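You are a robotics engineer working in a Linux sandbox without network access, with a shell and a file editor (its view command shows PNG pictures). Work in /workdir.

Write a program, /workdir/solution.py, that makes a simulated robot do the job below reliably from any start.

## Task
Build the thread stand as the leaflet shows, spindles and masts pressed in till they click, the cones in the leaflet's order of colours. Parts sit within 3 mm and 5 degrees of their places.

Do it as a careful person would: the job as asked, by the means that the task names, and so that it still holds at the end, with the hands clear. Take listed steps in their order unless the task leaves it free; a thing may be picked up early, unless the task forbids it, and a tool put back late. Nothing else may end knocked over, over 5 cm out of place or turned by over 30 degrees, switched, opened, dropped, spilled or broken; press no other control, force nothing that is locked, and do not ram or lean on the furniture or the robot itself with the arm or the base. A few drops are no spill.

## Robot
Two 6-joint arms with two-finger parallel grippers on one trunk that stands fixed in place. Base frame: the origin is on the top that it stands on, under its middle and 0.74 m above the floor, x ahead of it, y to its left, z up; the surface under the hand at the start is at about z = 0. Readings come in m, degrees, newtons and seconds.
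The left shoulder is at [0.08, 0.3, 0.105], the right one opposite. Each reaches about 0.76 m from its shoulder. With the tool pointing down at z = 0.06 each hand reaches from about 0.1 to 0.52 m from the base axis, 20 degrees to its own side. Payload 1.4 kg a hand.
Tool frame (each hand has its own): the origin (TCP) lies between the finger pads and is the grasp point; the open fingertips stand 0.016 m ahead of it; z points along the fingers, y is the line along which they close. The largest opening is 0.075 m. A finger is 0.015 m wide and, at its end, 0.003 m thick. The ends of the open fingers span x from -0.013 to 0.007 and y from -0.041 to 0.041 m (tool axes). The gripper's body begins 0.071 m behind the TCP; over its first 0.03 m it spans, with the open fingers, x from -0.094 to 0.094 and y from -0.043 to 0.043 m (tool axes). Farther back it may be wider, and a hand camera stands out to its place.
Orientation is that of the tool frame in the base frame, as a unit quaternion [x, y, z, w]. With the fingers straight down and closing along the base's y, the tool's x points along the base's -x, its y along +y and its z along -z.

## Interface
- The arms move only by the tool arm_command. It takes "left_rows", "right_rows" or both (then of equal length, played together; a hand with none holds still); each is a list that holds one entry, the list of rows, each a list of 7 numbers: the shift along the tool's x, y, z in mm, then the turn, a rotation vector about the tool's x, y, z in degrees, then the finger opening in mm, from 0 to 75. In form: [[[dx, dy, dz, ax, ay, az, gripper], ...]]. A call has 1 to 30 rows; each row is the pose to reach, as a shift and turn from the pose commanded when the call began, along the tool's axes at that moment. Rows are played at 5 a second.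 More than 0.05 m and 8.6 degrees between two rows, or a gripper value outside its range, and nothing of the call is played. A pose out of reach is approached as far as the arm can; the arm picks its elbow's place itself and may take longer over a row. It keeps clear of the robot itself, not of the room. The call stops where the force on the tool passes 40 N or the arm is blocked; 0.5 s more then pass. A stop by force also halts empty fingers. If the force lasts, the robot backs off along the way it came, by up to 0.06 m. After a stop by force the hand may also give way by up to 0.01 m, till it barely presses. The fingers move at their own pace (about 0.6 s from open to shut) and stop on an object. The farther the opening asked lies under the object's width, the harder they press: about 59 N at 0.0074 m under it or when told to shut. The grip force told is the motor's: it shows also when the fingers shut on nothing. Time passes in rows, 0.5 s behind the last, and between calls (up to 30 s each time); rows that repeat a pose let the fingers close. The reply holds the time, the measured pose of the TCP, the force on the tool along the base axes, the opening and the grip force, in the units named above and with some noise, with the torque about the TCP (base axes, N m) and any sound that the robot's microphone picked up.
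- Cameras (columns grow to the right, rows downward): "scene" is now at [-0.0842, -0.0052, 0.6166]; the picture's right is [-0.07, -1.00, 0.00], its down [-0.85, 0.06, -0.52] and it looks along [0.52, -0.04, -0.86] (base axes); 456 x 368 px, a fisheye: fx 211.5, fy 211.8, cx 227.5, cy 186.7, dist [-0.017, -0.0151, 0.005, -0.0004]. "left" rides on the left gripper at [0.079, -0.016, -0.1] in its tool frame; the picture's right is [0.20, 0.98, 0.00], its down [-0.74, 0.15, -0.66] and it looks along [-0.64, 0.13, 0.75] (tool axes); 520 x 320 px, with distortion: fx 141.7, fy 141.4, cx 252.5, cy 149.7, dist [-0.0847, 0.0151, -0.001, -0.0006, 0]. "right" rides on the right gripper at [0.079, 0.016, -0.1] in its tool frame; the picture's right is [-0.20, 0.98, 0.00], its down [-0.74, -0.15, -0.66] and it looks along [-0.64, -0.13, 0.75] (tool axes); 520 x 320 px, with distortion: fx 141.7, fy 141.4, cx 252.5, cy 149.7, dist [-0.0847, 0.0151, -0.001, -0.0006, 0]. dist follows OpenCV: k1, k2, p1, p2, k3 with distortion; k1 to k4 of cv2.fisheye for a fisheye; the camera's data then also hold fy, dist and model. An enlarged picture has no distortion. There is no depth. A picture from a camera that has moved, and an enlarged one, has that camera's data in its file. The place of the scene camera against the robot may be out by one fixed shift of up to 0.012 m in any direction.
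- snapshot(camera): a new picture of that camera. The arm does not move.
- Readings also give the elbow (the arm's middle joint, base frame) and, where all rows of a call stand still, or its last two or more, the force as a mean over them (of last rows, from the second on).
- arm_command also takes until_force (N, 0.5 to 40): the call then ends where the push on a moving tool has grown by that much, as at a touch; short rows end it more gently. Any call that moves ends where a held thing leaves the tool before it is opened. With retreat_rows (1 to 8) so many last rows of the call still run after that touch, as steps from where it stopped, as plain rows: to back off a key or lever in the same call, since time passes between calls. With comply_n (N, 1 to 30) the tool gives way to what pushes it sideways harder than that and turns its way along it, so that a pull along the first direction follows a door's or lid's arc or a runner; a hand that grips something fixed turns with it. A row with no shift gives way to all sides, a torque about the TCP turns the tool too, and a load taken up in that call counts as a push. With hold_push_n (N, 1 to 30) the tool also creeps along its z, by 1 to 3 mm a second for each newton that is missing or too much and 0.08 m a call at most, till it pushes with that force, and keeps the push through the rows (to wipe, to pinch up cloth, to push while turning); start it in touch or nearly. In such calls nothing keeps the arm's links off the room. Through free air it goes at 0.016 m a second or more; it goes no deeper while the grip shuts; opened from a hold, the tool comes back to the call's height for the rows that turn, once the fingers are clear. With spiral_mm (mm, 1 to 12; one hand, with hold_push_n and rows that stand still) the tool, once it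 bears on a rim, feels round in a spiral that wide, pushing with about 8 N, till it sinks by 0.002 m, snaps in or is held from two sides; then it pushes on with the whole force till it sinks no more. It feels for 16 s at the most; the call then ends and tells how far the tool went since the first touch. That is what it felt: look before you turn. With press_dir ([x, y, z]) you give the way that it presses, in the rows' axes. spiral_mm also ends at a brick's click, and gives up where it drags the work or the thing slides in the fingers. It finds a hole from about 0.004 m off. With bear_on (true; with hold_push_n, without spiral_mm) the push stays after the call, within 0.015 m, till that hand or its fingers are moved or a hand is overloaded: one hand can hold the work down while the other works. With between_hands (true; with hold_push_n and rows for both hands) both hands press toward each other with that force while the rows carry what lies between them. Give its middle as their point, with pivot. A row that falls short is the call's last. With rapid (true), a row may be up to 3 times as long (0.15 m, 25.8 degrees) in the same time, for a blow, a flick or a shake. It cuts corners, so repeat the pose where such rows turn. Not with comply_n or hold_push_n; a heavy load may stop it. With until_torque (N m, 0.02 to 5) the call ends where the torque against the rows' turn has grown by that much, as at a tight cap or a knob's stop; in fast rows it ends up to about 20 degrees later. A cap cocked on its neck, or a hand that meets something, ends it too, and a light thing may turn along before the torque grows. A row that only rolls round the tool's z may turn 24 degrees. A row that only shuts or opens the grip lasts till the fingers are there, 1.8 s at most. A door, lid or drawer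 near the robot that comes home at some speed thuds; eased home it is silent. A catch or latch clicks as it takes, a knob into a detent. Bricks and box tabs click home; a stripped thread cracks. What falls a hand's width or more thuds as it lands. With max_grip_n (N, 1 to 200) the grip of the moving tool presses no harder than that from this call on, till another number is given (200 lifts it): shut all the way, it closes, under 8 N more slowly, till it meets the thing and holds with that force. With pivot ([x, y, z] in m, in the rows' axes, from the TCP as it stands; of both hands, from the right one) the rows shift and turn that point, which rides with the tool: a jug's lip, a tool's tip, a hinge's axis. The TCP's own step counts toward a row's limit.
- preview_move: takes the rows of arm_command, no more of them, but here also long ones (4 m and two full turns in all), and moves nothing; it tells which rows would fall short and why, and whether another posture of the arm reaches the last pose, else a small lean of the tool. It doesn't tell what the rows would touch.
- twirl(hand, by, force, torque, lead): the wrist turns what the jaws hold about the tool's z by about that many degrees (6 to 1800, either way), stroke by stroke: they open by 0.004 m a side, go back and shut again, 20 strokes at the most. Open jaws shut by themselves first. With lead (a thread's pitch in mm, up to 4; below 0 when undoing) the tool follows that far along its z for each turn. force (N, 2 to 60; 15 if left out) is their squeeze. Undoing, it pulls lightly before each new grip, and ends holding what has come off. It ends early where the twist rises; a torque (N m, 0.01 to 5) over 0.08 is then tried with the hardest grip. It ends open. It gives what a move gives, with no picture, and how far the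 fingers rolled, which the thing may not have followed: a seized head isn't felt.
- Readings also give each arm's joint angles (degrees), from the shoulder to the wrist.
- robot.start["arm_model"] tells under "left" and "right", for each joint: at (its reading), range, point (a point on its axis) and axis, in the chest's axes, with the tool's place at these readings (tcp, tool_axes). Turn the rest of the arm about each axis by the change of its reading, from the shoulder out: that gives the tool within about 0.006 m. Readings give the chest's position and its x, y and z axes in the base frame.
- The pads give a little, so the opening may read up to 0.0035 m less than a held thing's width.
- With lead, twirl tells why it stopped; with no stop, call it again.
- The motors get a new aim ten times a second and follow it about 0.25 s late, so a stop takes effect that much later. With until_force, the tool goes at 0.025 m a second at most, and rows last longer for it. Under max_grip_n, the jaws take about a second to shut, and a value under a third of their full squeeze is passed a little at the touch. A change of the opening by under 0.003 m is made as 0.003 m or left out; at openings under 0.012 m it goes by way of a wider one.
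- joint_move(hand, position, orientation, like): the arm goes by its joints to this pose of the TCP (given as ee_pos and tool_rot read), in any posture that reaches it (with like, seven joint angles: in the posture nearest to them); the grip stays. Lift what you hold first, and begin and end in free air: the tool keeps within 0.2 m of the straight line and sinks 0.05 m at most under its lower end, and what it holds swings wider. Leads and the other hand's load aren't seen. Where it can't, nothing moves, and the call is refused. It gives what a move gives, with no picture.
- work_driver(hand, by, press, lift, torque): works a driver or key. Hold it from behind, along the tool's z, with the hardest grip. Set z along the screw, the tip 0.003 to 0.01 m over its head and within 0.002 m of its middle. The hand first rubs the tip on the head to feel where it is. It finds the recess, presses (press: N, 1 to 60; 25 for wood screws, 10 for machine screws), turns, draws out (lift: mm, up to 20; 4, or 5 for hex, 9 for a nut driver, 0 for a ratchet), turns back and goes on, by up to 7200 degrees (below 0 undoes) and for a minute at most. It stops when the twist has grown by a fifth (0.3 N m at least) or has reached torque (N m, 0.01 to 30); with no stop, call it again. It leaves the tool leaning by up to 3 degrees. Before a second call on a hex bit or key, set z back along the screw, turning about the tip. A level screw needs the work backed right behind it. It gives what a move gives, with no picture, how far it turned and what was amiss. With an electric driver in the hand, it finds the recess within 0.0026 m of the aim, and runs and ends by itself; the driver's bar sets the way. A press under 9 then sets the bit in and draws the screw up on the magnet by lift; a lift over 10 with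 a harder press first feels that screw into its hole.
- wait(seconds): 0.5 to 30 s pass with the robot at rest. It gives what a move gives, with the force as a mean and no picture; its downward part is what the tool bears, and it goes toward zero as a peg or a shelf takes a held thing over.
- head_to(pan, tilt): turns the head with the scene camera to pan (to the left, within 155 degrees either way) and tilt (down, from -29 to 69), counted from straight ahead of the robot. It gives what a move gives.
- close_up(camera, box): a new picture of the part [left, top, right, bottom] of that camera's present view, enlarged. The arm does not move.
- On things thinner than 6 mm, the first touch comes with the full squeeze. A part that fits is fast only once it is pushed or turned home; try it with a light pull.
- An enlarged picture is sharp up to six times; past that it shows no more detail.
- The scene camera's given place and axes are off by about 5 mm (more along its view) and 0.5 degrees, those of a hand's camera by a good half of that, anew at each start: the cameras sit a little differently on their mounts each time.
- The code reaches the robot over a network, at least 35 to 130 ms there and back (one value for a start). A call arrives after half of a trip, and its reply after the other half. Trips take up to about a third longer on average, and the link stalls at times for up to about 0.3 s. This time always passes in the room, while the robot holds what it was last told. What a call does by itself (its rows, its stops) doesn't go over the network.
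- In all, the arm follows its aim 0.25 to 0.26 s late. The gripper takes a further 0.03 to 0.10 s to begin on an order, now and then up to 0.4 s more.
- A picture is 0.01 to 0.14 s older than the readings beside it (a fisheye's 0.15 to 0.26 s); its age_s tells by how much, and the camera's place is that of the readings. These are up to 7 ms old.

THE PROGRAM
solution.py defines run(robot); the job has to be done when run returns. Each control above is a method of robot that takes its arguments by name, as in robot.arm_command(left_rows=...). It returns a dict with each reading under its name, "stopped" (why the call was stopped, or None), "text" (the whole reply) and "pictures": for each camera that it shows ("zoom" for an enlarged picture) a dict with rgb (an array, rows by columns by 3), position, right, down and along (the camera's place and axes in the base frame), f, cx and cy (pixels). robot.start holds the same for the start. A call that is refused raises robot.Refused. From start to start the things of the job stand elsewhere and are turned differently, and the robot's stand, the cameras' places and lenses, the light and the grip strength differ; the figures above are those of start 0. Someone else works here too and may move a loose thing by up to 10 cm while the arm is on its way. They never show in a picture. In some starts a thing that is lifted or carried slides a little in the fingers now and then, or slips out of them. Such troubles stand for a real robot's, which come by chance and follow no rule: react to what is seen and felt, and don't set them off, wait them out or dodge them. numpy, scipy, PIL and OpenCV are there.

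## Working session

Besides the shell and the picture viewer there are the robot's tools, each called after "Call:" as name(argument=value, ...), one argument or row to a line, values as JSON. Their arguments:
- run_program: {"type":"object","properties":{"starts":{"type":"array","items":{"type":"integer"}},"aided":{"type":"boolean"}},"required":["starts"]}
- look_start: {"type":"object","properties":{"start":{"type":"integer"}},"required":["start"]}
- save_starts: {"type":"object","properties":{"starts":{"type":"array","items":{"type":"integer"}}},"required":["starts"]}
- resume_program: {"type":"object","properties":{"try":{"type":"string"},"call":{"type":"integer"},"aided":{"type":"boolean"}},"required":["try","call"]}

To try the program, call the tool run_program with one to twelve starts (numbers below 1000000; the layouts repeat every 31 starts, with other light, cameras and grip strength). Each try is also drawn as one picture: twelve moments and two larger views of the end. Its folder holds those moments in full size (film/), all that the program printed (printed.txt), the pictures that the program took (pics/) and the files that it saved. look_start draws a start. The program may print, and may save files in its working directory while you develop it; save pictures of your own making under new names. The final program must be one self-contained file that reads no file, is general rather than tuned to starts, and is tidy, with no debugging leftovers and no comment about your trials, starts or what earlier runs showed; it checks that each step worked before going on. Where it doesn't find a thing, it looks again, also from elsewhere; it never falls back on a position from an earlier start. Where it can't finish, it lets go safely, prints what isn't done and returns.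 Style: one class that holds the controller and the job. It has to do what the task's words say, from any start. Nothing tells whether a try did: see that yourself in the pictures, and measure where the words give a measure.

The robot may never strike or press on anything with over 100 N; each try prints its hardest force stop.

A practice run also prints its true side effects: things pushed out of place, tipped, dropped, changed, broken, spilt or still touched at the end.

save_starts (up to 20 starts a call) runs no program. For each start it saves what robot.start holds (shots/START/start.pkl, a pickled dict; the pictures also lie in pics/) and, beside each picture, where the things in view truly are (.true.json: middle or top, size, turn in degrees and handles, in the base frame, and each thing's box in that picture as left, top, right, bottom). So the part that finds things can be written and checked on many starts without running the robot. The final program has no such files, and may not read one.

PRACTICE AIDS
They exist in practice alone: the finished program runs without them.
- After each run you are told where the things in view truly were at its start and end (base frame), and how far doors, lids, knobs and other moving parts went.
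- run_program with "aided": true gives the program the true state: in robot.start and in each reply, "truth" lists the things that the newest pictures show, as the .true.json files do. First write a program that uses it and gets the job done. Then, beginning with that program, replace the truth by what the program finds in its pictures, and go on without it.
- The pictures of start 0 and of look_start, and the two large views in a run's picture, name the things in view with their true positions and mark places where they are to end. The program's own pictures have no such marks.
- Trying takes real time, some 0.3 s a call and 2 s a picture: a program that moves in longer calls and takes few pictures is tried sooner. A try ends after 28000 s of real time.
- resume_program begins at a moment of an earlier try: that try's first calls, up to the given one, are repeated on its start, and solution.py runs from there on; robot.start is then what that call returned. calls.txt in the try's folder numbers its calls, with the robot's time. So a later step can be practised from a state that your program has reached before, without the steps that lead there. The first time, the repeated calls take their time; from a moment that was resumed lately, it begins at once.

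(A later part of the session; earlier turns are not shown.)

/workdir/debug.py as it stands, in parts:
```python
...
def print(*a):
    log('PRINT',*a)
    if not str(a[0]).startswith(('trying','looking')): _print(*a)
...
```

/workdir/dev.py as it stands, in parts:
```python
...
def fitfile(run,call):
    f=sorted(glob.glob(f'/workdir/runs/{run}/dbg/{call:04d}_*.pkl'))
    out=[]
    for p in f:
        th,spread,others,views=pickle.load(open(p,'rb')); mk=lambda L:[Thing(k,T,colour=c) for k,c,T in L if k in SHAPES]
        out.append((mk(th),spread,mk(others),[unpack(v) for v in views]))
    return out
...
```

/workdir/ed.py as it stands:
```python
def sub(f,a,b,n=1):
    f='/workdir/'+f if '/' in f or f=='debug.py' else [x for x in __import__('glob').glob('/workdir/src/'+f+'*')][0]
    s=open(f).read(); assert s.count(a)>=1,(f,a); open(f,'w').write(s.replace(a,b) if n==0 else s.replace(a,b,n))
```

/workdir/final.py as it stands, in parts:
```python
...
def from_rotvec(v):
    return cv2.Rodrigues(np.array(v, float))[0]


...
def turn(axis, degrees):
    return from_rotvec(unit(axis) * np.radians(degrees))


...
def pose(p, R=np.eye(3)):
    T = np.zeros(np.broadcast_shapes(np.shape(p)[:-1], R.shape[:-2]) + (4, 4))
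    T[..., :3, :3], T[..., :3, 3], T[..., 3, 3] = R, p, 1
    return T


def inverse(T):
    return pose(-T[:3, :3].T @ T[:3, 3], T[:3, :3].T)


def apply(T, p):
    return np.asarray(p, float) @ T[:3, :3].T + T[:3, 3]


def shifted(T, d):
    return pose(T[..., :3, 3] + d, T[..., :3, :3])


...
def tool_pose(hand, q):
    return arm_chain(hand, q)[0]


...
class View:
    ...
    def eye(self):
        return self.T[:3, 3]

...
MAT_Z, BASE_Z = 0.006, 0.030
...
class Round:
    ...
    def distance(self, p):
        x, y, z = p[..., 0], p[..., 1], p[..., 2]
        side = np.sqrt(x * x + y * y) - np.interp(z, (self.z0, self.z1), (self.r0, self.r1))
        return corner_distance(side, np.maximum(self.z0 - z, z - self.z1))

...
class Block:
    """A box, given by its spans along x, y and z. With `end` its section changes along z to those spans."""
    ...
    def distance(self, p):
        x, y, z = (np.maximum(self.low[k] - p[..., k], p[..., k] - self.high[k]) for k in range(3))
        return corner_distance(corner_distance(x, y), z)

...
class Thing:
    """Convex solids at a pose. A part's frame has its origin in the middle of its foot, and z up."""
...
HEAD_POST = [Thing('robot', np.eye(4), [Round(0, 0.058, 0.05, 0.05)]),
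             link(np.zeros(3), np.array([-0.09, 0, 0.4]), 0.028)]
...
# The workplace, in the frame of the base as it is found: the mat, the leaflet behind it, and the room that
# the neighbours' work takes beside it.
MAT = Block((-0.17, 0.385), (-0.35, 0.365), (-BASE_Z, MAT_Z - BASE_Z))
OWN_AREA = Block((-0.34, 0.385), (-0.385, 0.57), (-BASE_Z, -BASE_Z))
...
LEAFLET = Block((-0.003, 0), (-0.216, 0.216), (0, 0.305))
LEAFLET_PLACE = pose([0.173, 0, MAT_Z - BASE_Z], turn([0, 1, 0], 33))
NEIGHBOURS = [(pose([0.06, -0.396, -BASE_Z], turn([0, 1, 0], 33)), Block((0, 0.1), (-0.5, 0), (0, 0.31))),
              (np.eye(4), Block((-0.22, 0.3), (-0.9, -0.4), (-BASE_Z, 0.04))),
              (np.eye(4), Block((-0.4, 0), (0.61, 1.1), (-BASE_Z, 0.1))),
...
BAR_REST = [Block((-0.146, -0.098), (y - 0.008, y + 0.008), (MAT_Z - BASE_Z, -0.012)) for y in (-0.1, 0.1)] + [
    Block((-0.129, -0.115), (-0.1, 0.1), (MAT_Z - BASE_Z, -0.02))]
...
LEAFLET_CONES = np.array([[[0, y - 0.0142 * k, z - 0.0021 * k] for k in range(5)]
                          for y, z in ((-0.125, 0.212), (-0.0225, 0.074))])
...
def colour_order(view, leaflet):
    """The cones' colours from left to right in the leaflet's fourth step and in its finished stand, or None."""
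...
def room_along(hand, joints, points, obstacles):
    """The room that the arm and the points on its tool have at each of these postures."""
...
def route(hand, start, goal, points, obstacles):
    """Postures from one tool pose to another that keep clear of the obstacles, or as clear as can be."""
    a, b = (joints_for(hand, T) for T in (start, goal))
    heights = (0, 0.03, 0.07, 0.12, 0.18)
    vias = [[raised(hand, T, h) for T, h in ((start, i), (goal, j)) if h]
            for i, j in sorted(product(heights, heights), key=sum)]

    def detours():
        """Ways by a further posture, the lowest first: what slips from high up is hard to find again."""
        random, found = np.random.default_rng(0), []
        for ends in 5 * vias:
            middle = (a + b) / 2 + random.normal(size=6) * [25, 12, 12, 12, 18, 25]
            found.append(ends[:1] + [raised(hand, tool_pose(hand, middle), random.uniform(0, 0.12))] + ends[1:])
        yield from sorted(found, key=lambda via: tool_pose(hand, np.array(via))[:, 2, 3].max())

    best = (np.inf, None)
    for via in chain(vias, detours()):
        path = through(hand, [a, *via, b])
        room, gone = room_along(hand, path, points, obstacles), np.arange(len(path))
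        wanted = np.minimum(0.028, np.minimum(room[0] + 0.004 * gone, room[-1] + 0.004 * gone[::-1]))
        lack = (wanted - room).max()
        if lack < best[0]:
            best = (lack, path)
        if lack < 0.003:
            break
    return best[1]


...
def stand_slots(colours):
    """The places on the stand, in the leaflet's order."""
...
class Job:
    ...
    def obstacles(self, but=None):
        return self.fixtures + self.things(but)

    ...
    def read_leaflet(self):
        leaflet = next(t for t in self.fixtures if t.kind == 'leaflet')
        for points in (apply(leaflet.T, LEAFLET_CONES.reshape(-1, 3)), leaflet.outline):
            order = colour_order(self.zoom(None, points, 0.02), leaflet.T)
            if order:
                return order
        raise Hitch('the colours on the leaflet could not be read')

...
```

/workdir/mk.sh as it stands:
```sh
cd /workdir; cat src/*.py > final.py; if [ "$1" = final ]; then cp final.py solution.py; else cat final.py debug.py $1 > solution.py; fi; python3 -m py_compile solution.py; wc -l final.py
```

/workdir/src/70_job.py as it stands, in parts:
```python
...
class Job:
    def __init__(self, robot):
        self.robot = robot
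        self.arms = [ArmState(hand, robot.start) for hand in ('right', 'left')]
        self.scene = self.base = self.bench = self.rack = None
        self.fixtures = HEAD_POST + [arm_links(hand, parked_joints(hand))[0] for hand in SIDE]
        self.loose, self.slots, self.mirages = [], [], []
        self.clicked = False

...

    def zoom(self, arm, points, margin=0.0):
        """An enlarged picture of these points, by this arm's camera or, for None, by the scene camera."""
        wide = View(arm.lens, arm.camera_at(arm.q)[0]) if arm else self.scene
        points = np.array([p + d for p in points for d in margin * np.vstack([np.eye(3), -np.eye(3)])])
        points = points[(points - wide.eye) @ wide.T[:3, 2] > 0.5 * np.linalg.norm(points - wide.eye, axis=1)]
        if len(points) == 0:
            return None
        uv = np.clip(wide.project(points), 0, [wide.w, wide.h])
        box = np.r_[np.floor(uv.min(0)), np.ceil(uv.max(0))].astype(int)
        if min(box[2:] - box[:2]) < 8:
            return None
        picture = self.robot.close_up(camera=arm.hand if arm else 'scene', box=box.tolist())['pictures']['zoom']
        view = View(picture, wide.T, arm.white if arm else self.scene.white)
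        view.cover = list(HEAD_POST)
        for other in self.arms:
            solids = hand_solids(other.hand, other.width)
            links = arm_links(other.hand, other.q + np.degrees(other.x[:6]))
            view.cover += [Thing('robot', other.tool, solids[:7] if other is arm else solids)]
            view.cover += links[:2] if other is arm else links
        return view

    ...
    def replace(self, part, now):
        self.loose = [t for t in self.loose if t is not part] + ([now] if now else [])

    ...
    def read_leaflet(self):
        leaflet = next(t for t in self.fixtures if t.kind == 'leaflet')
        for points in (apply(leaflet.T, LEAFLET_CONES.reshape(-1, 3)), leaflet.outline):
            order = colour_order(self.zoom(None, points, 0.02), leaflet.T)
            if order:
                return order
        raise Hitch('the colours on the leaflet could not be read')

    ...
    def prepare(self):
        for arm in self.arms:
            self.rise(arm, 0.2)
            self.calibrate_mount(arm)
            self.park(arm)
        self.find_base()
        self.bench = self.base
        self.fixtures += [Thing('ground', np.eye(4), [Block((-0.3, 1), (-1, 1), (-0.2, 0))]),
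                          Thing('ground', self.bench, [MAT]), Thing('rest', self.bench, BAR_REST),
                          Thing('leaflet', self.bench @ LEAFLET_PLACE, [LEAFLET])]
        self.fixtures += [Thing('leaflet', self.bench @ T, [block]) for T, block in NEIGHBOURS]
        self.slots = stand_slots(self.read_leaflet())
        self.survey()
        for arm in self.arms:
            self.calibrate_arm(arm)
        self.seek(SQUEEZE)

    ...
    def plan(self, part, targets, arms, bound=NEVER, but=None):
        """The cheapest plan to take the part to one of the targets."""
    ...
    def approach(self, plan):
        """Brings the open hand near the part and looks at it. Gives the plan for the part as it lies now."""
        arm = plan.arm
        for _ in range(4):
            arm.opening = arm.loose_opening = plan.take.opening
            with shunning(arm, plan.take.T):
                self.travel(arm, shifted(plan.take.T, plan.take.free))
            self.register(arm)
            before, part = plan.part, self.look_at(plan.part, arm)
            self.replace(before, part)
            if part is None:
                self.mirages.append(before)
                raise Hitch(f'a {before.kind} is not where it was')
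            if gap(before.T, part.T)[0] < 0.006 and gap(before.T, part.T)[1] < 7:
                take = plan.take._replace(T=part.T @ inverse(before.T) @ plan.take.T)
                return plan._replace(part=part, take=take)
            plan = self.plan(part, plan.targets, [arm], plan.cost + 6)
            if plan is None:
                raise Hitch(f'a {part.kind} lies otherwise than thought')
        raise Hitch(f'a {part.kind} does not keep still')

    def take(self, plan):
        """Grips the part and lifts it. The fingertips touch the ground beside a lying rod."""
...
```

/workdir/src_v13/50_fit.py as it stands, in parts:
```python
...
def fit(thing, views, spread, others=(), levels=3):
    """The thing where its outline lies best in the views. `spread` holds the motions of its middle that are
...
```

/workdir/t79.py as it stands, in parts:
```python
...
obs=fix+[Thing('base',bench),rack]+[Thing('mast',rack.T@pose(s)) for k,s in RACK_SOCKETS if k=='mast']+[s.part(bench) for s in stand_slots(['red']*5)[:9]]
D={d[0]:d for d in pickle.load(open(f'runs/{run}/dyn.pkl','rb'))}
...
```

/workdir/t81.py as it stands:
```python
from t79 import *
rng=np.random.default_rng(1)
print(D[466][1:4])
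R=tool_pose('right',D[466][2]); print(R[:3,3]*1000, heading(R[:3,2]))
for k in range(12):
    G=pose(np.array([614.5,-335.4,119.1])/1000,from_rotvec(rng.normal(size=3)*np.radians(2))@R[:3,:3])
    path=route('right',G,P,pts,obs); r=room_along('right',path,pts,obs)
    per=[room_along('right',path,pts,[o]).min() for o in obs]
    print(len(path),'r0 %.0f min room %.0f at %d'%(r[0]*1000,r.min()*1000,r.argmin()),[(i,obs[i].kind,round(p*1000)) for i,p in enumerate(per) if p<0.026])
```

```bash
cd /workdir && sed -n 110,164p src/50_fit.py && cat > t85.py <<'E'
from t79 import *
L=obs[7]
for call in (468,616,617,626,628):
  for (th,f),spread,others,views in fitfile(run,call)[:1]:
    for cover in (0,1):
        for v in views:
            if cover: v.cover=v.cover+[L]
        r=fit(th,views,spread,others)
        print(call,cover,th.kind,r.centre*1000,'m %.2f s %.2f'%(r.match,r.seen))
E
python3 t85.py; sh show.sh 030 288 596 650 'insp' 150
```

```text
def fit(thing, views, spread, others=(), levels=3):
    """The thing where its outline lies best in the views. `spread` holds the motions of its middle that are
    likely, one deviation each. The result's `match` tells how well it fits, `seen` how much of it shows, and
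    `drift` how far off it appears in the view that has `doubts`."""
    random = np.random.default_rng(0)
    masks = [hidden(view, thing, others) for view in views]
    middle = thing.T @ pose(thing.middle)
    spreads = [np.vstack([spread, np.c_[view.doubts, np.zeros((3, 3))]]) for view in views]
    x, half = np.zeros(len(spread) + 3), 36

    def moved(motion):
        return thing.at(nudged(middle, motion) @ pose(-thing.middle))

    for width in (1.0, 0.3, 0.1)[:levels]:
        tables, slopes, shown, weights = [], [], [], []
        for view, mask, likely in zip(views, masks, spreads):
            now = moved(x @ likely)
            P, uv, normals = contour(view, now, 150)
            moves = likely[:, None, :3] + np.cross(likely[:, None, 3:], P - now.centre)
            slope = ((view.project(P + 0.05 * moves) - uv) * normals).sum(-1) / 0.05 * view.shows(P, -40)
            step = max(0.5, 3 * width * np.linalg.norm(slope, axis=0).max(initial=0) / half)
            table, visible = evidence(view, now, uv, normals, step, half, mask)
            for other in others:
                if other.kind in ('base', 'rack') and thing.colour == 'steel':
                    visible[other.distance(P) < 0] = False
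            if visible[:, half].sum() < 6:
                continue
            sector = (np.arctan2(normals[:, 1], normals[:, 0]) / np.pi * 5 + 5).astype(int)
            weight = np.bincount(sector)[sector] ** -0.4
            tables.append(np.where(visible, table, 0.25 if thing.colour == 'steel' else 0.3))
            slopes.append(slope / step)
            shown.append(visible)
            weights.append(weight / weight.sum())
        if not tables:
            return moved(x[:-3] @ spread)
        table, slope, weight = np.vstack(tables), np.hstack(slopes), np.concatenate(weights)
        table[:, [0, -1]] = 0
        rows = np.arange(len(table)) * table.shape[1]
        pool = np.zeros((1, len(x)))
        for size in 1.3 * width * 0.62 ** np.arange(10):
            steps = random.normal(size=(900, len(x))) * size * (random.random((900, len(x))) < 0.6) * slope.any(1)
            pool = np.vstack([pool, pool[random.integers(len(pool), size=900)] + steps])
            at = np.clip(pool @ slope + half, 0, 2 * half - 1e-3)
            cell, flat = at.astype(int), table.ravel()
            values = flat[rows + cell] * (cell + 1 - at) + flat[rows + cell + 1] * (at - cell)
            order = np.argsort(((x + pool) ** 2).sum(1) / 2 - 60 * values @ weight)
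            pool = pool[order[:24]]
        visible = np.vstack(shown)[np.arange(len(table)), np.round(at[order[0]]).astype(int)] * weight
        x = x + pool[0]
    now = moved(x[:-3] @ spread)
    now.drift = x[-3:] @ sum(view.doubts for view in views)
    now.match, now.seen = values[order[0]] @ visible / (visible.sum() + 0.05), visible.sum() / len(views)
    return now
468 0 holder [ 668.3 -342.2   30.9] m 0.28 s 0.62
468 1 holder [ 669.4 -342.8   31.1] m 0.00 s 0.00
616 0 holder [ 673.6 -346.6   28.6] m 0.33 s 0.89
616 1 holder [ 668.6 -344.4   30. ] m 0.52 s 0.34
628 0 holder [ 668.4 -343.6   29.6] m 0.29 s 1.00
628 1 holder [ 671.6 -342.2   29.6] m 0.40 s 0.56
 601 fit holder d [ 1.1 -0.6 0.1] [ 0.1 0.2 -0 ] m 0.00 s 1.00 dr [0 0 0] nv 1 c [ 364.7 -228.5 55.1] lean 0.3 
 602 hover right ([0.06, -0.28, 0.21], 0, 25)
 603 travel right p[ 426 -389 248] hd -1 tilt 30 err [ 2.4 -0.9 -2.8] 0.0s
 603 reg False [0 0 0] 0
 606 hover right ([0.09, -0.15, 0.21], 70, 25)
 607 travel right p[ 447 -256 250] hd 44 tilt 38 err [ 0.9 -0.5 -1 ] 0.0s
 608 reg True [ 0.2 -0.1 0.3] 0
 610 found holder black [ 670.9 -343.1 30.1] lean 3 match 0.51 seen 0.73 
 612 travel right p[ 8 -667 289] hd -98 tilt 33 err [3.6 2 3.7] 0.1s
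 612 === holder black -> holder 5 18s cost 20.3 right [ 671 -343 30] lean 3 grip 50/45 | take 14.6 p[ 663 -341 50] hd -11 tilt 47 open 45 | put 2.7 p[
 614 travel right p[ 609 -331 101] hd -11 tilt 47 err [ 2.4 -3.4 2.7] 0.7s
 614 reg False [0 0 0] 0
 616 fit holder d [ 1.1 -2.5 -2.3] [0.9 2.2 0 ] m 0.38 s 0.90 dr [ 2 -0.1 0.5] nv 2 c [ 673 -346 27.7] lean 5.3 
 616 fit holder d [-1.4 -0.7 0.4] [ 0.3 -2 0.5] m 0.37 s 0.92 dr [-0.2 -0.5 -0.4] nv 2 c [ 668.7 -343.9 30.5] lean 1.0 
 616 fit holder d [0.2 0.2 0.2] [0 0.2 0.2] m 0.37 s 0.92 dr [-0.5 -0.7 -0.6] nv 2 c [ 669 -343.7 30.7] lean 1.2 
 617 glide [ 626.1 -337.1 86.6] err [ 0.9 -1 8.9] F [-6.3 -0.5 -0.8] w 44.5
 617 PRINT trying again: something is in the way to the holder
 618 fingers 44.5
 621 travel right p[ 8 -667 289] hd -98 tilt 33 err [ 3 -1.9 -3.3] 0.1s
 624 === holder black -> holder 5 18s cost 18.7 right [ 674 -346 28] lean 5 grip 55/36 | take 12.0 p[ 666 -351 39] hd 33 tilt 51 open 38 | put 4.0 p[ 
 626 travel right p[ 617 -382 87] hd 33 tilt 51 err [-1.2 -1.6 1.7] 0.2s
 626 reg False [0 0 0] 0
 628 fit holder d [-2.3 1 1.2] [-0.8 -4.5 0 ] m 0.38 s 1.00 dr [-1.7 0.8 0.8] nv 2 c [ 669.3 -344.8 28.9] lean 0.8 
 628 fit holder d [-1.7 0.7 0.7] [-0.5 -4.4 2.6] m 0.38 s 1.00 dr [-2.5 1 1.4] nv 2 c [ 669.9 -345.1 28.4] lean 0.8 
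 628 fit holder d [-1.1 0.7 1.2] [-0.1 -0.1 -0.2] m 0.38 s 1.00 dr [-1.5 0.2 0.2] nv 2 c [ 668.8 -344.3 29.6] lean 0.8 
 629 glide [ 623.8 -372.7 76.5] err [ 1 -0.4 -4.8] F [ 5.5 -2.1 0.7] w 37.6
 630 glide [ 653.2 -354 48.1] err [ 2.8 -0.8 4.6] F [-2.9 -0.3 0.6] w 37.6
 631 glide [ 660.6 -349.3 41 ] err [ 0.6 -0.4 3.7] F [-4.5 1.2 -0.3] w 37.6
 632 settle 1 [-0.7 0.2 -2.3]
 633 fingers 21.3
 634 glide [ 663.6 -350.1 83.7] err [ -0.5 -0.2 -10.1] F [-3.2 0.4 -2.2] w 21.3
 636 travel right p[ 358 -232 172] hd 32 tilt 55 err [-0.7 -0.6 -0.4] 0.8s
 637 reg True [0.4 1 1 ] 0
 639 fit holder d [-0.3 -0.7 -0.1] [ 0.2 -0.8 -0 ] m 0.65 s 0.63 dr [ 0.3 -0.1 0.1] nv 2 c [ 362.6 -228.4 158.6] lean 0.8 
 640 AIM holder 5
 641 reg True [-0.1 0.1 -0.1] 0
 643 fit holder d [-0 -0 -0] [-0 0 0.1] m 0.64 s 0.63 dr [ 0.1 -0 0.1] nv 2 c [ 362.7 -228.5 158.6] lean 0.7 
 644 glide [ 357.4 -230.9 161.2] err [ 0.5 -0.9 -0 ] F [ 1.5 -1.3 0.4] w 21.3
 645 settle 1 [-0.2 -0.4 -0.1]
 646 reg True [-0.1 0.1 -0.2] 0
 648 fit holder d [ 0.1 0 -0 ] [0 0 0] m 0.61 s 0.63 dr [ 0.1 -0.1 0.1] nv 2 c [ 363.2 -227.5 147.2] lean 0.8 
 649 dip [-0 0.4 7.2] -> [ 0.6 1.5 -7 ]
 650 glide [ 358.3 -230.9 144 ] err [ 0.1 -0.4 -1.2] F [1.6 0.5 0.3] w 21.3
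```

```bash
cd /workdir && sed -n 1,58p src/40_shapes.py && cat psim.py && cat ed.py
```

```text
# ---------------------------------------------------------------- solids

def corner_distance(a, b):
    """The signed distance from a solid, given those from two of its faces that meet squarely."""
    return np.sqrt(np.maximum(a, 0) ** 2 + np.maximum(b, 0) ** 2) + np.minimum(np.maximum(a, b), 0)


class Round:
    """A cone's frustum round the z axis."""

    def __init__(self, z0, r0, z1, r1):
        self.z0, self.r0, self.z1, self.r1 = z0, r0, z1, r1
        self.corners = np.vstack([self.ring(z0, r0, 40), self.ring(z1, r1, 40)])

    @staticmethod
    def ring(z, r, n):
        a = np.arange(n) * 2 * np.pi / n
        return np.c_[r * np.cos(a), r * np.sin(a), np.full(n, z)]

    def distance(self, p):
        x, y, z = p[..., 0], p[..., 1], p[..., 2]
        side = np.sqrt(x * x + y * y) - np.interp(z, (self.z0, self.z1), (self.r0, self.r1))
        return corner_distance(side, np.maximum(self.z0 - z, z - self.z1))

    def surface(self, step):
        t = np.linspace(0, 1, int((self.z1 - self.z0) / step) + 2)
        return np.vstack([self.ring(z, r, int(6.3 * r / step) + 3)
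                          for z, r in zip(self.z0 + t * (self.z1 - self.z0), self.r0 + t * (self.r1 - self.r0))])


class Block:
    """A box, given by its spans along x, y and z. With `end` its section changes along z to those spans."""

    def __init__(self, x, y, z, end=None):
        self.low, self.high = np.array([x, y, z], float).T
        self.corners = np.array([[a, b, c] for c, (xs, ys) in zip(z, ((x, y), end or (x, y))) for a in xs for b in ys])

    def distance(self, p):
        x, y, z = (np.maximum(self.low[k] - p[..., k], p[..., k] - self.high[k]) for k in range(3))
        return corner_distance(corner_distance(x, y), z)

    def surface(self, step):
        points = self.corners.reshape(2, 2, 2, 3)
        for axis in range(3):
            a, b = np.take(points, [0], axis), np.take(points, [1], axis)
            count = int(np.linalg.norm(b - a, axis=-1).max() / step) + 2
            points = np.concatenate([a + t * (b - a) for t in np.linspace(0, 1, count)], axis)
        outer = np.ones(points.shape[:3], bool)
        outer[1:-1, 1:-1, 1:-1] = False
        return points[outer]


def lathe(*profile):
    """Frusta through a profile of (height, radius) in mm."""
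    return [Round(*np.array([*a, *b]) / 1000) for a, b in zip(profile, profile[1:]) if b[0] > a[0]]

"""planning only, on true layouts: python3 psim.py starts [kinds]"""
from dev import *
import time
exec(compile(open('/workdir/src/70_job.py').read(),'70_job','exec'))
np.set_printoptions(precision=0,suppress=True,linewidth=200)
class R0:
    Refused=Exception
def layout(s):
    r=R0(); r.start=pickle.load(open(f'shots/{s}/start.pkl','rb')); job=Job(r)
    L={}
    for f in sorted(glob.glob(f'shots/{s}/pics/*.true.json'),key=lambda f:'scene' not in f):
        d=json.load(open(f)); d=d if isinstance(d,list) else d.get('things',d)
        for t in d: L[(t['name'],tuple(t.get('centre',[0])))]=t
    L=list(L.values()); b=[t for t in L if t['name']=='stand base'][0]
    job.base=job.bench=pose([*b['centre'][:2],0.03],turn(UP,b['yaw']+90))@pose([0.0087,0,0])
    job.scene=View(r.start['pictures']['scene'])
    job.fixtures += [Thing('ground', np.eye(4), [Block((-0.3, 1), (-1, 1), (-0.2, 0))]),Thing('ground', job.bench, [MAT]), Thing('rest', job.bench, BAR_REST),Thing('leaflet', job.bench @ LEAFLET_PLACE, [LEAFLET])]
    job.fixtures += [Thing('leaflet', job.bench @ T, [block]) for T, block in NEIGHBOURS]
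    job.slots=stand_slots(THREADS); job.rack=Thing('rack',job.bench@pose([0.003,-0.25,-0.024]))
    job.loose=[Thing(k,job.rack.T@pose(p)) for k,p in RACK_SOCKETS]; n=0
    for t in L:
        kind={'cone holder':'holder','machine cone':'cone','guide bar':'bar'}.get(t['name'])
        if not kind: continue
        R=np.eye(3); c=np.array(t['centre'])
        if kind=='bar': R=turn(UP,t['yaw']+90)@turn([0,1,0],90 if t['tilt']>45 else 0); c[2]=max(c[2],0.012) if c[2]>0.008 else c[2]
        elif t['tilt']>45:
            want=180 if c[1]<0.2 else 90; h=min((t['yaw']+90,t['yaw']-90),key=lambda a:abs(wrap(a-want))); R=turn(UP,h)@turn([0,1,0],t['tilt'])
        p=Thing(kind,np.eye(4),colour=THREADS[n] if kind=='cone' else None); n+=kind=='cone'
        job.loose.append(p.at(pose(c-R@p.middle,R)))
    return job
def hd(T): return 'p%s hd %.0f tilt %.0f'%(' '.join(str((T[:3,3]*1000).round()).split()),heading(T[:3,2]),angle_between(T[:3,2],-UP))
def pplan(r): return 'cost %.1f %s %s lean %.0f grip %.0f/%.0f | take %.1f %s o%.0f | put %.1f %s'%(r.cost,r.arm.hand,' '.join(str((r.part.centre*1000).round()).split()),r.part.lean,angle_between(r.grip.T[:3,2],-UP),r.grip.T[2,3]*1000,r.take.cost,hd(r.take.T),r.take.opening*1000,r.put.cost,hd(r.put.T))
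def sim(s,kinds,least=0,prep=None):
    job=layout(s)
    if prep: prep(job)
    for _ in range(40):
        waiting=[x for x in job.slots if not x.done]
        if not waiting: break
        kind=waiting[0].kind; W=[x for x in waiting if x.kind==kind]
        if kind not in kinds:
            for x in W: x.done=True
            job.loose=[t for t in job.loose if t.kind!=kind]; continue
        t=time.process_time()
        try: r=job.choose(W)
        except Hitch as e:
            print(s,'FAIL',e,'%.0fs'%(time.process_time()-t),flush=True)
            for x in W: x.done=True
            job.loose=[t for t in job.loose if t.kind!=kind]; continue
        sl=r.put.slot; there=r.part.at(r.put.T@inverse(r.grip.T))
        if r.cost>least or sl not in job.slots: print(s,r.part.kind,r.part.colour,'->',sl.name,'(lean %.0f)'%there.lean if sl not in job.slots else '','%.0fs'%(time.process_time()-t),pplan(r),flush=True)
        job.replace(r.part,None if sl in job.slots else sl.part(job.base) if there.lean<45 else there); sl.done=True
if __name__=='__main__':
    for s in sys.argv[1].split(','): sim(int(s),sys.argv[2].split(','),float(sys.argv[3]) if len(sys.argv)>3 else 0)
def why(job,hand,T,opening,but=None):
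    q=joints_for(hand,T); _,b,_=arm_chain(hand,q); P=apply(T,hand_points(hand,opening)); bones=np.vstack([np.linspace(b[2],b[3],6),b[4]])
    o=sorted((min(t.distance(P).min(),t.distance(bones).min()-0.045)+ALLOWANCE.get(t.kind,0),t.kind,apply(inverse(T),P[t.distance(P).argmin()])*1000) for t in job.obstacles(but))[:2]
    d=link(b[1],b[2],0.068).distance(P); arm=[a for a in job.arms if a.hand==hand][0]
    print(hand,hd(T),'q',q,'posture %.1f'%posture_costs(arm,T),'own %.0f'%(d.min()*1000-6),apply(inverse(T),P[d.argmin()])*1000,[(round(x*1000),k,p.round().tolist()) for x,k,p in o])
def sub(f,a,b,n=1):
    f='/workdir/'+f if '/' in f or f=='debug.py' else [x for x in __import__('glob').glob('/workdir/src/'+f+'*')][0]
    s=open(f).read(); assert s.count(a)>=1,(f,a); open(f,'w').write(s.replace(a,b) if n==0 else s.replace(a,b,n))
```

```bash
cd /workdir && python3 - <<'E'
from ed import sub
sub('55','''# the neighbours' work takes beside it.
''','''# the neighbours' work takes beside it. The top of their leaflet gets a wide berth: the arm swings past it outstretched.
''')
sub('55','''NEIGHBOURS = [(pose([0.06, -0.396, -BASE_Z], turn([0, 1, 0], 33)), Block((0, 0.1), (-0.5, 0), (0, 0.31))),
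''','''NEXT_LEAFLET_PLACE = pose([0.06, -0.396, -BASE_Z], turn([0, 1, 0], 33))
NEIGHBOURS = [(NEXT_LEAFLET_PLACE, Block((0, 0.1), (-0.5, 0), (0, 0.31))),
              (NEXT_LEAFLET_PLACE, Block((-0.025, 0.1), (-0.5, 0.025), (0.22, 0.335))),
''')
sub('60','''        lack = (wanted - room).max()
        if lack < best[0]:
            best = (lack, path)
        if lack < 0.003:
            break
    return best[1]''','''        lack = np.maximum(wanted - room, 0)
        if lack.max() < 0.003:
            return path
        best = min(best, (lack.max() + 0.1 * lack.sum(), path), key=lambda option: option[0])
    return best[1]''')
sub('70','''        view.cover = list(HEAD_POST)
''','''        view.cover = HEAD_POST + self.screens(points.mean(0), wide.eye)
''')
sub('70','''    def zoom(self, arm, points, margin=0.0):''','''    def screens(self, point, eye):
        """The leaflet, if the point lies behind its face and the eye before it."""
        behind = self.leaflet and apply(inverse(self.leaflet.T), [point, eye])[:, 0] > 0.01
        return [self.leaflet] if self.leaflet and behind[0] and not behind[1] else []

    def zoom(self, arm, points, margin=0.0):''')
sub('70','self.scene = self.base = self.bench = self.rack = None','self.scene = self.base = self.bench = self.leaflet = self.rack = None')
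sub('70','''        leaflet = next(t for t in self.fixtures if t.kind == 'leaflet')
        for points in (apply(leaflet.T, LEAFLET_CONES.reshape(-1, 3)), leaflet.outline):
            order = colour_order(self.zoom(None, points, 0.02), leaflet.T)
''','''        for points in (apply(self.leaflet.T, LEAFLET_CONES.reshape(-1, 3)), self.leaflet.outline):
            order = colour_order(self.zoom(None, points, 0.02), self.leaflet.T)
''')
sub('70','''        self.bench = self.base
        self.fixtures += [Thing('ground', np.eye(4), [Block((-0.3, 1), (-1, 1), (-0.2, 0))]),
                          Thing('ground', self.bench, [MAT]), Thing('rest', self.bench, BAR_REST),
                          Thing('leaflet', self.bench @ LEAFLET_PLACE, [LEAFLET])]
''','''        self.bench, self.leaflet = self.base, Thing('leaflet', self.base @ LEAFLET_PLACE, [LEAFLET])
        self.fixtures += [Thing('ground', np.eye(4), [Block((-0.3, 1), (-1, 1), (-0.2, 0))]),
                          Thing('ground', self.bench, [MAT]), Thing('rest', self.bench, BAR_REST), self.leaflet]
''')
sub('70','''            if part is None:
                self.mirages.append(before)
''','''            if part is None:
                self.mirages.append(before)
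                arm.shunned.append(plan.take.T)
''')
E
python3 - <<'E'
import re
s=open('/workdir/src/70_job.py').read()
a='''        behind = self.leaflet and apply(inverse(self.leaflet.T), [point, eye])[:, 0] > 0.01
        return [self.leaflet] if self.leaflet and behind[0] and not behind[1] else []
'''
b='''        if self.leaflet is None:
            return []
        point_behind, eye_behind = apply(inverse(self.leaflet.T), [point, eye])[:, 0] > 0.01
        return [self.leaflet] if point_behind and not eye_behind else []
'''
assert a in s; open('/workdir/src/70_job.py','w').write(s.replace(a,b))
E
awk 'length>120' src/*.py; python3 t81.py; grep -n "\.cover" src/*.py
```

```text
('right', array([  1.4,  41. ,  64.3,  36.6, -17.3,  11.8]), array([  0.4,  39.6,  63. ,  36.9, -18.8,  11.1]))
[ 617.6 -327.6   85.7] -25.394879668985652
37 r0 -1 min room -1 at 0 [(7, 'leaflet', -1)]
37 r0 -1 min room -1 at 1 [(7, 'leaflet', -1)]
37 r0 -1 min room -1 at 0 [(7, 'leaflet', -1)]
35 r0 -1 min room -1 at 0 [(7, 'leaflet', -1)]
37 r0 -1 min room -1 at 0 [(7, 'leaflet', -1)]
35 r0 -1 min room -1 at 1 [(7, 'leaflet', -1)]
37 r0 -1 min room -1 at 0 [(7, 'leaflet', -1)]
37 r0 -1 min room -1 at 0 [(7, 'leaflet', -1)]
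38 r0 -1 min room -1 at 0 [(7, 'leaflet', -1)]
35 r0 -1 min room -1 at 0 [(7, 'leaflet', -1)]
36 r0 -1 min room -1 at 0 [(7, 'leaflet', -1)]
37 r0 -1 min room -1 at 2 [(7, 'leaflet', -1)]
src/20_view.py:10:        self.cover, self.maps, self.doubts = [], {}, np.zeros((3, 3))
src/50_fit.py:52:    return silhouette(view, view.cover + before, 0.0012 / max(view.pixel_size(thing.centre), 1e-4))
src/55_find.py:78:    own = own * (1 - silhouette(view, view.cover + known, 2))
src/55_find.py:142:    own = (likeness(view, part.colour) > 0.5) & (silhouette(view, view.cover + alike, 2) == 0)
src/55_find.py:179:    return np.dstack([n.mean(-1), n[..., 0] - n[..., 2], 1 - silhouette(view, view.cover + known, 2)])
src/55_find.py:260:    both = edge_pairs(view, P, UP, rod.half_width, silhouette(view, view.cover + known, 2))
src/70_job.py:243:        view.cover = HEAD_POST + self.screens(points.mean(0), wide.eye)
src/70_job.py:247:            view.cover += [Thing('robot', other.tool, solids[:7] if other is arm else solids)]
src/70_job.py:248:            view.cover += links[:2] if other is arm else links
```

```bash
cd /workdir && sh mk.sh && sed 's/for T, block in NEIGHBOURS\]/for T, block in NEIGHBOURS[:1]+NEIGHBOURS[2:]]/' psim.py > psim_old.py && S=0,1,2,3,4,6,8,9,10,11,12,13,14,15,16,17,18,19; (timeout 560 python3 psim.py $S spindle,holder,cone,mast,bar > ps_a.txt &  timeout 560 python3 psim_old.py $S spindle,holder,cone,mast,bar > ps_b.txt; wait); wc -l ps_a.txt ps_b.txt; diff <(sed -E 's/ [0-9]+s cost/ cost/' ps_a.txt) <(sed -E 's/ [0-9]+s cost/ cost/' ps_b.txt) | cut -c1-190 | head -30
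```

```text
2502 final.py
  168 ps_a.txt
  196 ps_b.txt
  364 total
27,28c27,28
< 1 holder black -> holder 4  cost 3.8 right [ 365. -429. 31.] lean 0 grip 15/33 | take 0.0 p[ 361. -427. 39.] hd -20 tilt 15 o49 | put 3.8 p[ 367. -165. 63.] hd 80 tilt 15
< 1 holder black -> holder 5  cost 8.7 right [ 530. -423. 31.] lean 0 grip 55/36 | take 1.7 p[ 521. -423. 42.] hd 0 tilt 55 o47 | put 4.4 p[ 361. -225. 66.] hd 40 tilt 55
---
> 1 holder black -> holder 4  cost 4.2 right [ 530. -423. 31.] lean 0 grip 20/41 | take 0.1 p[ 525. -423. 47.] hd 0 tilt 20 o47 | put 3.3 p[ 366. -166. 71.] hd 70 tilt 20
> 1 holder black -> holder 5  cost 4.2 right [ 365. -429. 31.] lean 0 grip 15/33 | take 0.0 p[ 361. -427. 39.] hd -20 tilt 15 o49 | put 4.1 p[ 367. -223. 63.] hd 80 tilt 15
65c65
< 3 holder black -> holder 5  cost 4.3 right [ 452. -436. 31.] lean 0 grip 20/41 | take 0.1 p[ 447. -433. 47.] hd -30 tilt 20 o47 | put 3.4 p[ 365. -221. 71.] hd 70 tilt 20
---
> 3 holder black -> holder 5  cost 4.2 right [ 452. -436. 31.] lean 0 grip 20/41 | take 0.0 p[ 447. -433. 47.] hd -30 tilt 20 o47 | put 3.4 p[ 365. -221. 71.] hd 70 tilt 20
104,105c104,105
< 6 holder black -> holder 4  cost 3.8 right [ 479. -271. 31.] lean 0 grip 15/33 | take 0.0 p[ 474. -271. 39.] hd 0 tilt 15 o49 | put 3.7 p[ 366. -162. 63.] hd 80 tilt 15
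< 6 holder black -> holder 5  cost 10.0 right [ 574. -410. 31.] lean 0 grip 40/38 | take 4.7 p[ 566. -410. 44.] hd 0 tilt 40 o47 | put 3.0 p[ 360. -220. 68.] hd 30 tilt 40
---
> 6 holder black -> holder 4  cost 4.5 right [ 574. -410. 31.] lean 0 grip 25/32 | take 0.3 p[ 568. -411. 38.] hd 10 tilt 25 o49 | put 3.7 p[ 365. -164. 62.] hd 70 tilt 25
> 6 holder black -> holder 5  cost 4.0 right [ 479. -271. 31.] lean 0 grip 20/41 | take 0.0 p[ 474. -271. 47.] hd 0 tilt 20 o47 | put 3.2 p[ 365. -221. 71.] hd 70 tilt 20
144c144
< 9 holder black -> holder 5  cost 8.2 right [ 587. -407. 31.] lean 0 grip 30/32 | take 3.4 p[ 580. -407. 38.] hd 0 tilt 30 o49 | put 3.8 p[ 360. -238. 62.] hd 52 tilt 30
---
> 9 holder black -> holder 5  cost 5.1 right [ 587. -407. 31.] lean 0 grip 30/32 | take 0.4 p[ 581. -409. 38.] hd 20 tilt 30 o49 | put 3.8 p[ 360. -238. 62.] hd 52 tilt 30
163,164c163,164
< 10 holder black -> holder 4  cost 4.6 right [ 445. -416. 31.] lean 0 grip 20/41 | take 0.5 p[ 440. -416. 47.] hd 0 tilt 20 o38 | put 3.4 p[ 365. -163. 71.] hd 70 tilt 20
< 10 holder black -> holder 5  cost 9.7 right [ 570. -373. 31.] lean 0 grip 30/32 | take 5.1 p[ 565. -377. 38.] hd 40 tilt 30 o49 | put 3.6 p[ 362. -221. 62.] hd 50 tilt 30
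---
> 10 holder black -> holder 4  cost 4.6 right [ 445. -416. 31.] lean 0 grip 15/41 | take 0.5 p[ 440. -416. 47.] hd 0 tilt 15 o38 | put 3.6 p[ 366. -162. 71.] hd 80 tilt 15
> 10 holder black -> holder 5  cost 5.9 right [ 570. -373. 31.] lean 0 grip 30/32 | take 1.3 p[ 565. -377. 38.] hd 40 tilt 30 o40 | put 3.6 p[ 362. -221. 62.] hd 50 tilt 30
168a169,196
> 10 cone red -> a free place (lean 95) cost 15.6 left [128. 161. 19.] lean 95 grip 100/24 | take 0.4 p[151. 161. 21.] hd 180 tilt 5 o67 | put 9.2 p[307. 137. 27.] hd 90 tilt 5
> 10 cone red -> cone 1  cost 5.7 left [307. 160. 25.] lean 95 grip 55/72 | take 2.0 p[307. 185. 30.] hd -90 tilt 40 o59 | put 0.6 p[363. 22. 107.] hd -60 tilt 55
> 10 mast steel -> mast 1  cost 2.8 right [ 454. -350. 104.] lean 0 grip 25/115 | take 0.0 p[ 454. -350. 135.] hd 0 tilt 25 o35 | put 2.2 p[367. 55. 129.] hd 50 tilt 25
```

```bash
cd /workdir && python3 - <<'E'
from ed import sub
sub('55',''' The top of their leaflet gets a wide berth: the arm swings past it outstretched.
''',''' Travelling, the outstretched arm gives the top of their leaflet a wide berth.
''')
sub('55','''              (NEXT_LEAFLET_PLACE, Block((-0.025, 0.1), (-0.5, 0.025), (0.22, 0.335))),
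''','')
sub('55','''BAR_REST = [''','''BERTH = Block((-0.025, 0.1), (-0.5, 0.025), (0.22, 0.335))
BAR_REST = [''')
sub('60','''def route(hand, start, goal, points, obstacles):
    """Postures from one tool pose to another that keep clear of the obstacles, or as clear as can be."""
''','''def lack_of_room(hand, path, points, obstacles):
    """How much room is missing at each posture of a path; near its ends less is wanted."""
    room, gone = room_along(hand, path, points, obstacles), np.arange(len(path))
    wanted = np.minimum(0.028, np.minimum(room[0] + 0.004 * gone, room[-1] + 0.004 * gone[::-1]))
    return np.maximum(wanted - room, 0)


def route(hand, start, goal, points, obstacles, berths):
    """Postures from one tool pose to another that keep clear of obstacles and berths, or as clear as can be."""
''')
sub('60','''        room, gone = room_along(hand, path, points, obstacles), np.arange(len(path))
        wanted = np.minimum(0.028, np.minimum(room[0] + 0.004 * gone, room[-1] + 0.004 * gone[::-1]))
        lack = np.maximum(wanted - room, 0)
''','''        lack = np.max([lack_of_room(hand, path, points, things) for things in (obstacles, berths) if things], axis=0)
''')
sub('70','points, self.obstacles()))','points, self.obstacles(), self.berths))')
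sub('70','self.loose, self.slots, self.mirages = [], [], []','self.loose, self.slots, self.mirages, self.berths = [], [], [], []')
sub('70','''        self.slots = stand_slots(self.read_leaflet())
''','''        self.berths = [Thing('berth', self.bench @ NEXT_LEAFLET_PLACE, [BERTH])]
        self.slots = stand_slots(self.read_leaflet())
''')
E
awk 'length>120' src/*.py; grep -n "route" debug.py src/*.py | cut -c1-140
cat > t86.py <<'E'
exec(open('t79.py').read().split("if __name__")[0])
B=[Thing('berth', bench @ NEXT_LEAFLET_PLACE, [BERTH])]
import time
rng=np.random.default_rng(1)
R=tool_pose('right',D[466][2])
goals=[pose(np.array([614.5,-335.4,119.1])/1000,from_rotvec(rng.normal(size=3)*np.radians(2))@R[:3,:3]) for _ in range(3)]+[shifted(tool_pose('right',D[c][2]),[-0.007,0.005,0.01]) for c in (440,614,626,634)]
for G in goals:
  for a,b in ((P,G),(G,P)):
    for bb in ([],B):
        t=time.time(); path=route('right',a,b,pts,obs,bb); t=time.time()-t; r=room_along('right',path,pts,obs)
        X=pts@tool_pose('right',path)[:,:3,:3].transpose(0,2,1)+tool_pose('right',path)[:,None,:3,3]
        print(len(bb),len(path),'%.1fs ends %.0f %.0f mid %.0f winder %.0f top z %.0f'%(t,r[0]*1000,r[-1]*1000,r[4:-4].min()*1000,obs[8].distance(X.reshape(-1,3)).min()*1000,tool_pose('right',path)[:,2,3].max()*1000),end=' | ')
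    print()
E
python3 t86.py
```

```text
src/60_plan.py:223:def route(hand, start, goal, points, obstacles, berths):
src/70_job.py:131:        path = slowing(route(arm.hand, arm.tool, T, points, self.obstacles(), self.berths))
0 38 0.6s ends 40 -1 mid 21 winder 63 top z 409 | 1 38 0.8s ends 40 -1 mid 21 winder 63 top z 409 | 
0 37 0.7s ends -1 40 mid 30 winder 86 top z 352 | 1 37 1.1s ends -1 40 mid 30 winder 86 top z 352 | 
0 38 0.5s ends 40 -1 mid 20 winder 62 top z 409 | 1 38 0.8s ends 40 -1 mid 20 winder 62 top z 409 | 
0 37 0.7s ends -1 40 mid 28 winder 86 top z 352 | 1 37 1.0s ends -1 40 mid 28 winder 86 top z 352 | 
0 38 0.5s ends 40 -1 mid 20 winder 61 top z 409 | 1 38 0.7s ends 40 -1 mid 20 winder 61 top z 409 | 
0 37 0.7s ends -1 40 mid 28 winder 86 top z 351 | 1 37 1.1s ends -1 40 mid 28 winder 86 top z 351 | 
0 35 0.5s ends 40 9 mid 40 winder 34 top z 409 | 1 45 1.1s ends 40 9 mid 37 winder 36 top z 409 | 
0 33 0.6s ends 9 40 mid 34 winder 36 top z 289 | 1 32 1.0s ends 9 40 mid 37 winder 36 top z 319 | 
0 44 0.8s ends 40 -1 mid 14 winder 76 top z 452 | 1 44 1.2s ends 40 -1 mid 14 winder 76 top z 452 | 
0 35 0.8s ends -1 40 mid 17 winder 78 top z 298 | 1 35 1.2s ends -1 40 mid 17 winder 78 top z 298 | 
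0 36 0.3s ends 40 4 mid 33 winder 33 top z 319 | 1 53 1.2s ends 40 4 mid 36 winder 34 top z 537 | 
0 37 0.2s ends 4 40 mid 28 winder 28 top z 289 | 1 35 1.1s ends 4 40 mid 36 winder 34 top z 293 | 
0 39 0.6s ends 40 0 mid 26 winder 26 top z 409 | 1 39 1.2s ends 40 0 mid 16 winder 46 top z 341 | 
0 39 0.8s ends 0 40 mid 16 winder 46 top z 341 | 1 39 1.2s ends 0 40 mid 16 winder 46 top z 341 | 
```

```bash
cd /workdir && python3 - <<'E'
from ed import sub
sub('60','''        if lack.max() < 0.003:
            return path
        best = min(best, (lack.max() + 0.1 * lack.sum(), path), key=lambda option: option[0])
''','''        cost = lack.max() + 0.1 * lack.sum() + 0.0001 * len(path) + 0.01 * tool_pose(hand, path)[:, 2, 3].max()
        if cost < best[0]:
            best = (cost, path)
        if lack.max() < 0.003:
            break
''')
E
python3 t86.py; awk 'length>120' src/*.py; sh mk.sh
```

```text
0 38 0.5s ends 40 -1 mid 21 winder 63 top z 409 | 1 38 0.7s ends 40 -1 mid 21 winder 63 top z 409 | 
0 35 0.6s ends -1 40 mid 23 winder 84 top z 317 | 1 35 1.0s ends -1 40 mid 23 winder 84 top z 317 | 
0 38 0.5s ends 40 -1 mid 20 winder 62 top z 409 | 1 38 0.7s ends 40 -1 mid 20 winder 62 top z 409 | 
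0 35 0.7s ends -1 40 mid 22 winder 83 top z 317 | 1 35 1.1s ends -1 40 mid 22 winder 83 top z 317 | 
0 38 0.5s ends 40 -1 mid 20 winder 61 top z 409 | 1 38 0.8s ends 40 -1 mid 20 winder 61 top z 409 | 
0 35 0.7s ends -1 40 mid 23 winder 82 top z 316 | 1 35 1.1s ends -1 40 mid 23 winder 82 top z 316 | 
0 35 0.5s ends 40 9 mid 40 winder 34 top z 409 | 1 33 1.0s ends 40 9 mid 34 winder 36 top z 289 | 
0 33 0.6s ends 9 40 mid 34 winder 36 top z 289 | 1 32 1.0s ends 9 40 mid 37 winder 36 top z 319 | 
0 37 0.8s ends 40 -1 mid 17 winder 61 top z 319 | 1 37 1.2s ends 40 -1 mid 17 winder 61 top z 319 | 
0 35 0.7s ends -1 40 mid 17 winder 78 top z 298 | 1 35 1.1s ends -1 40 mid 17 winder 78 top z 298 | 
0 36 0.3s ends 40 4 mid 33 winder 33 top z 319 | 1 46 1.1s ends 40 4 mid 25 winder 34 top z 409 | 
0 37 0.1s ends 4 40 mid 28 winder 28 top z 289 | 1 35 1.1s ends 4 40 mid 36 winder 34 top z 293 | 
0 39 0.6s ends 40 0 mid 26 winder 26 top z 409 | 1 39 1.3s ends 40 0 mid 16 winder 46 top z 341 | 
0 39 0.8s ends 0 40 mid 16 winder 46 top z 341 | 1 39 1.2s ends 0 40 mid 16 winder 46 top z 341 | 
2510 final.py
```

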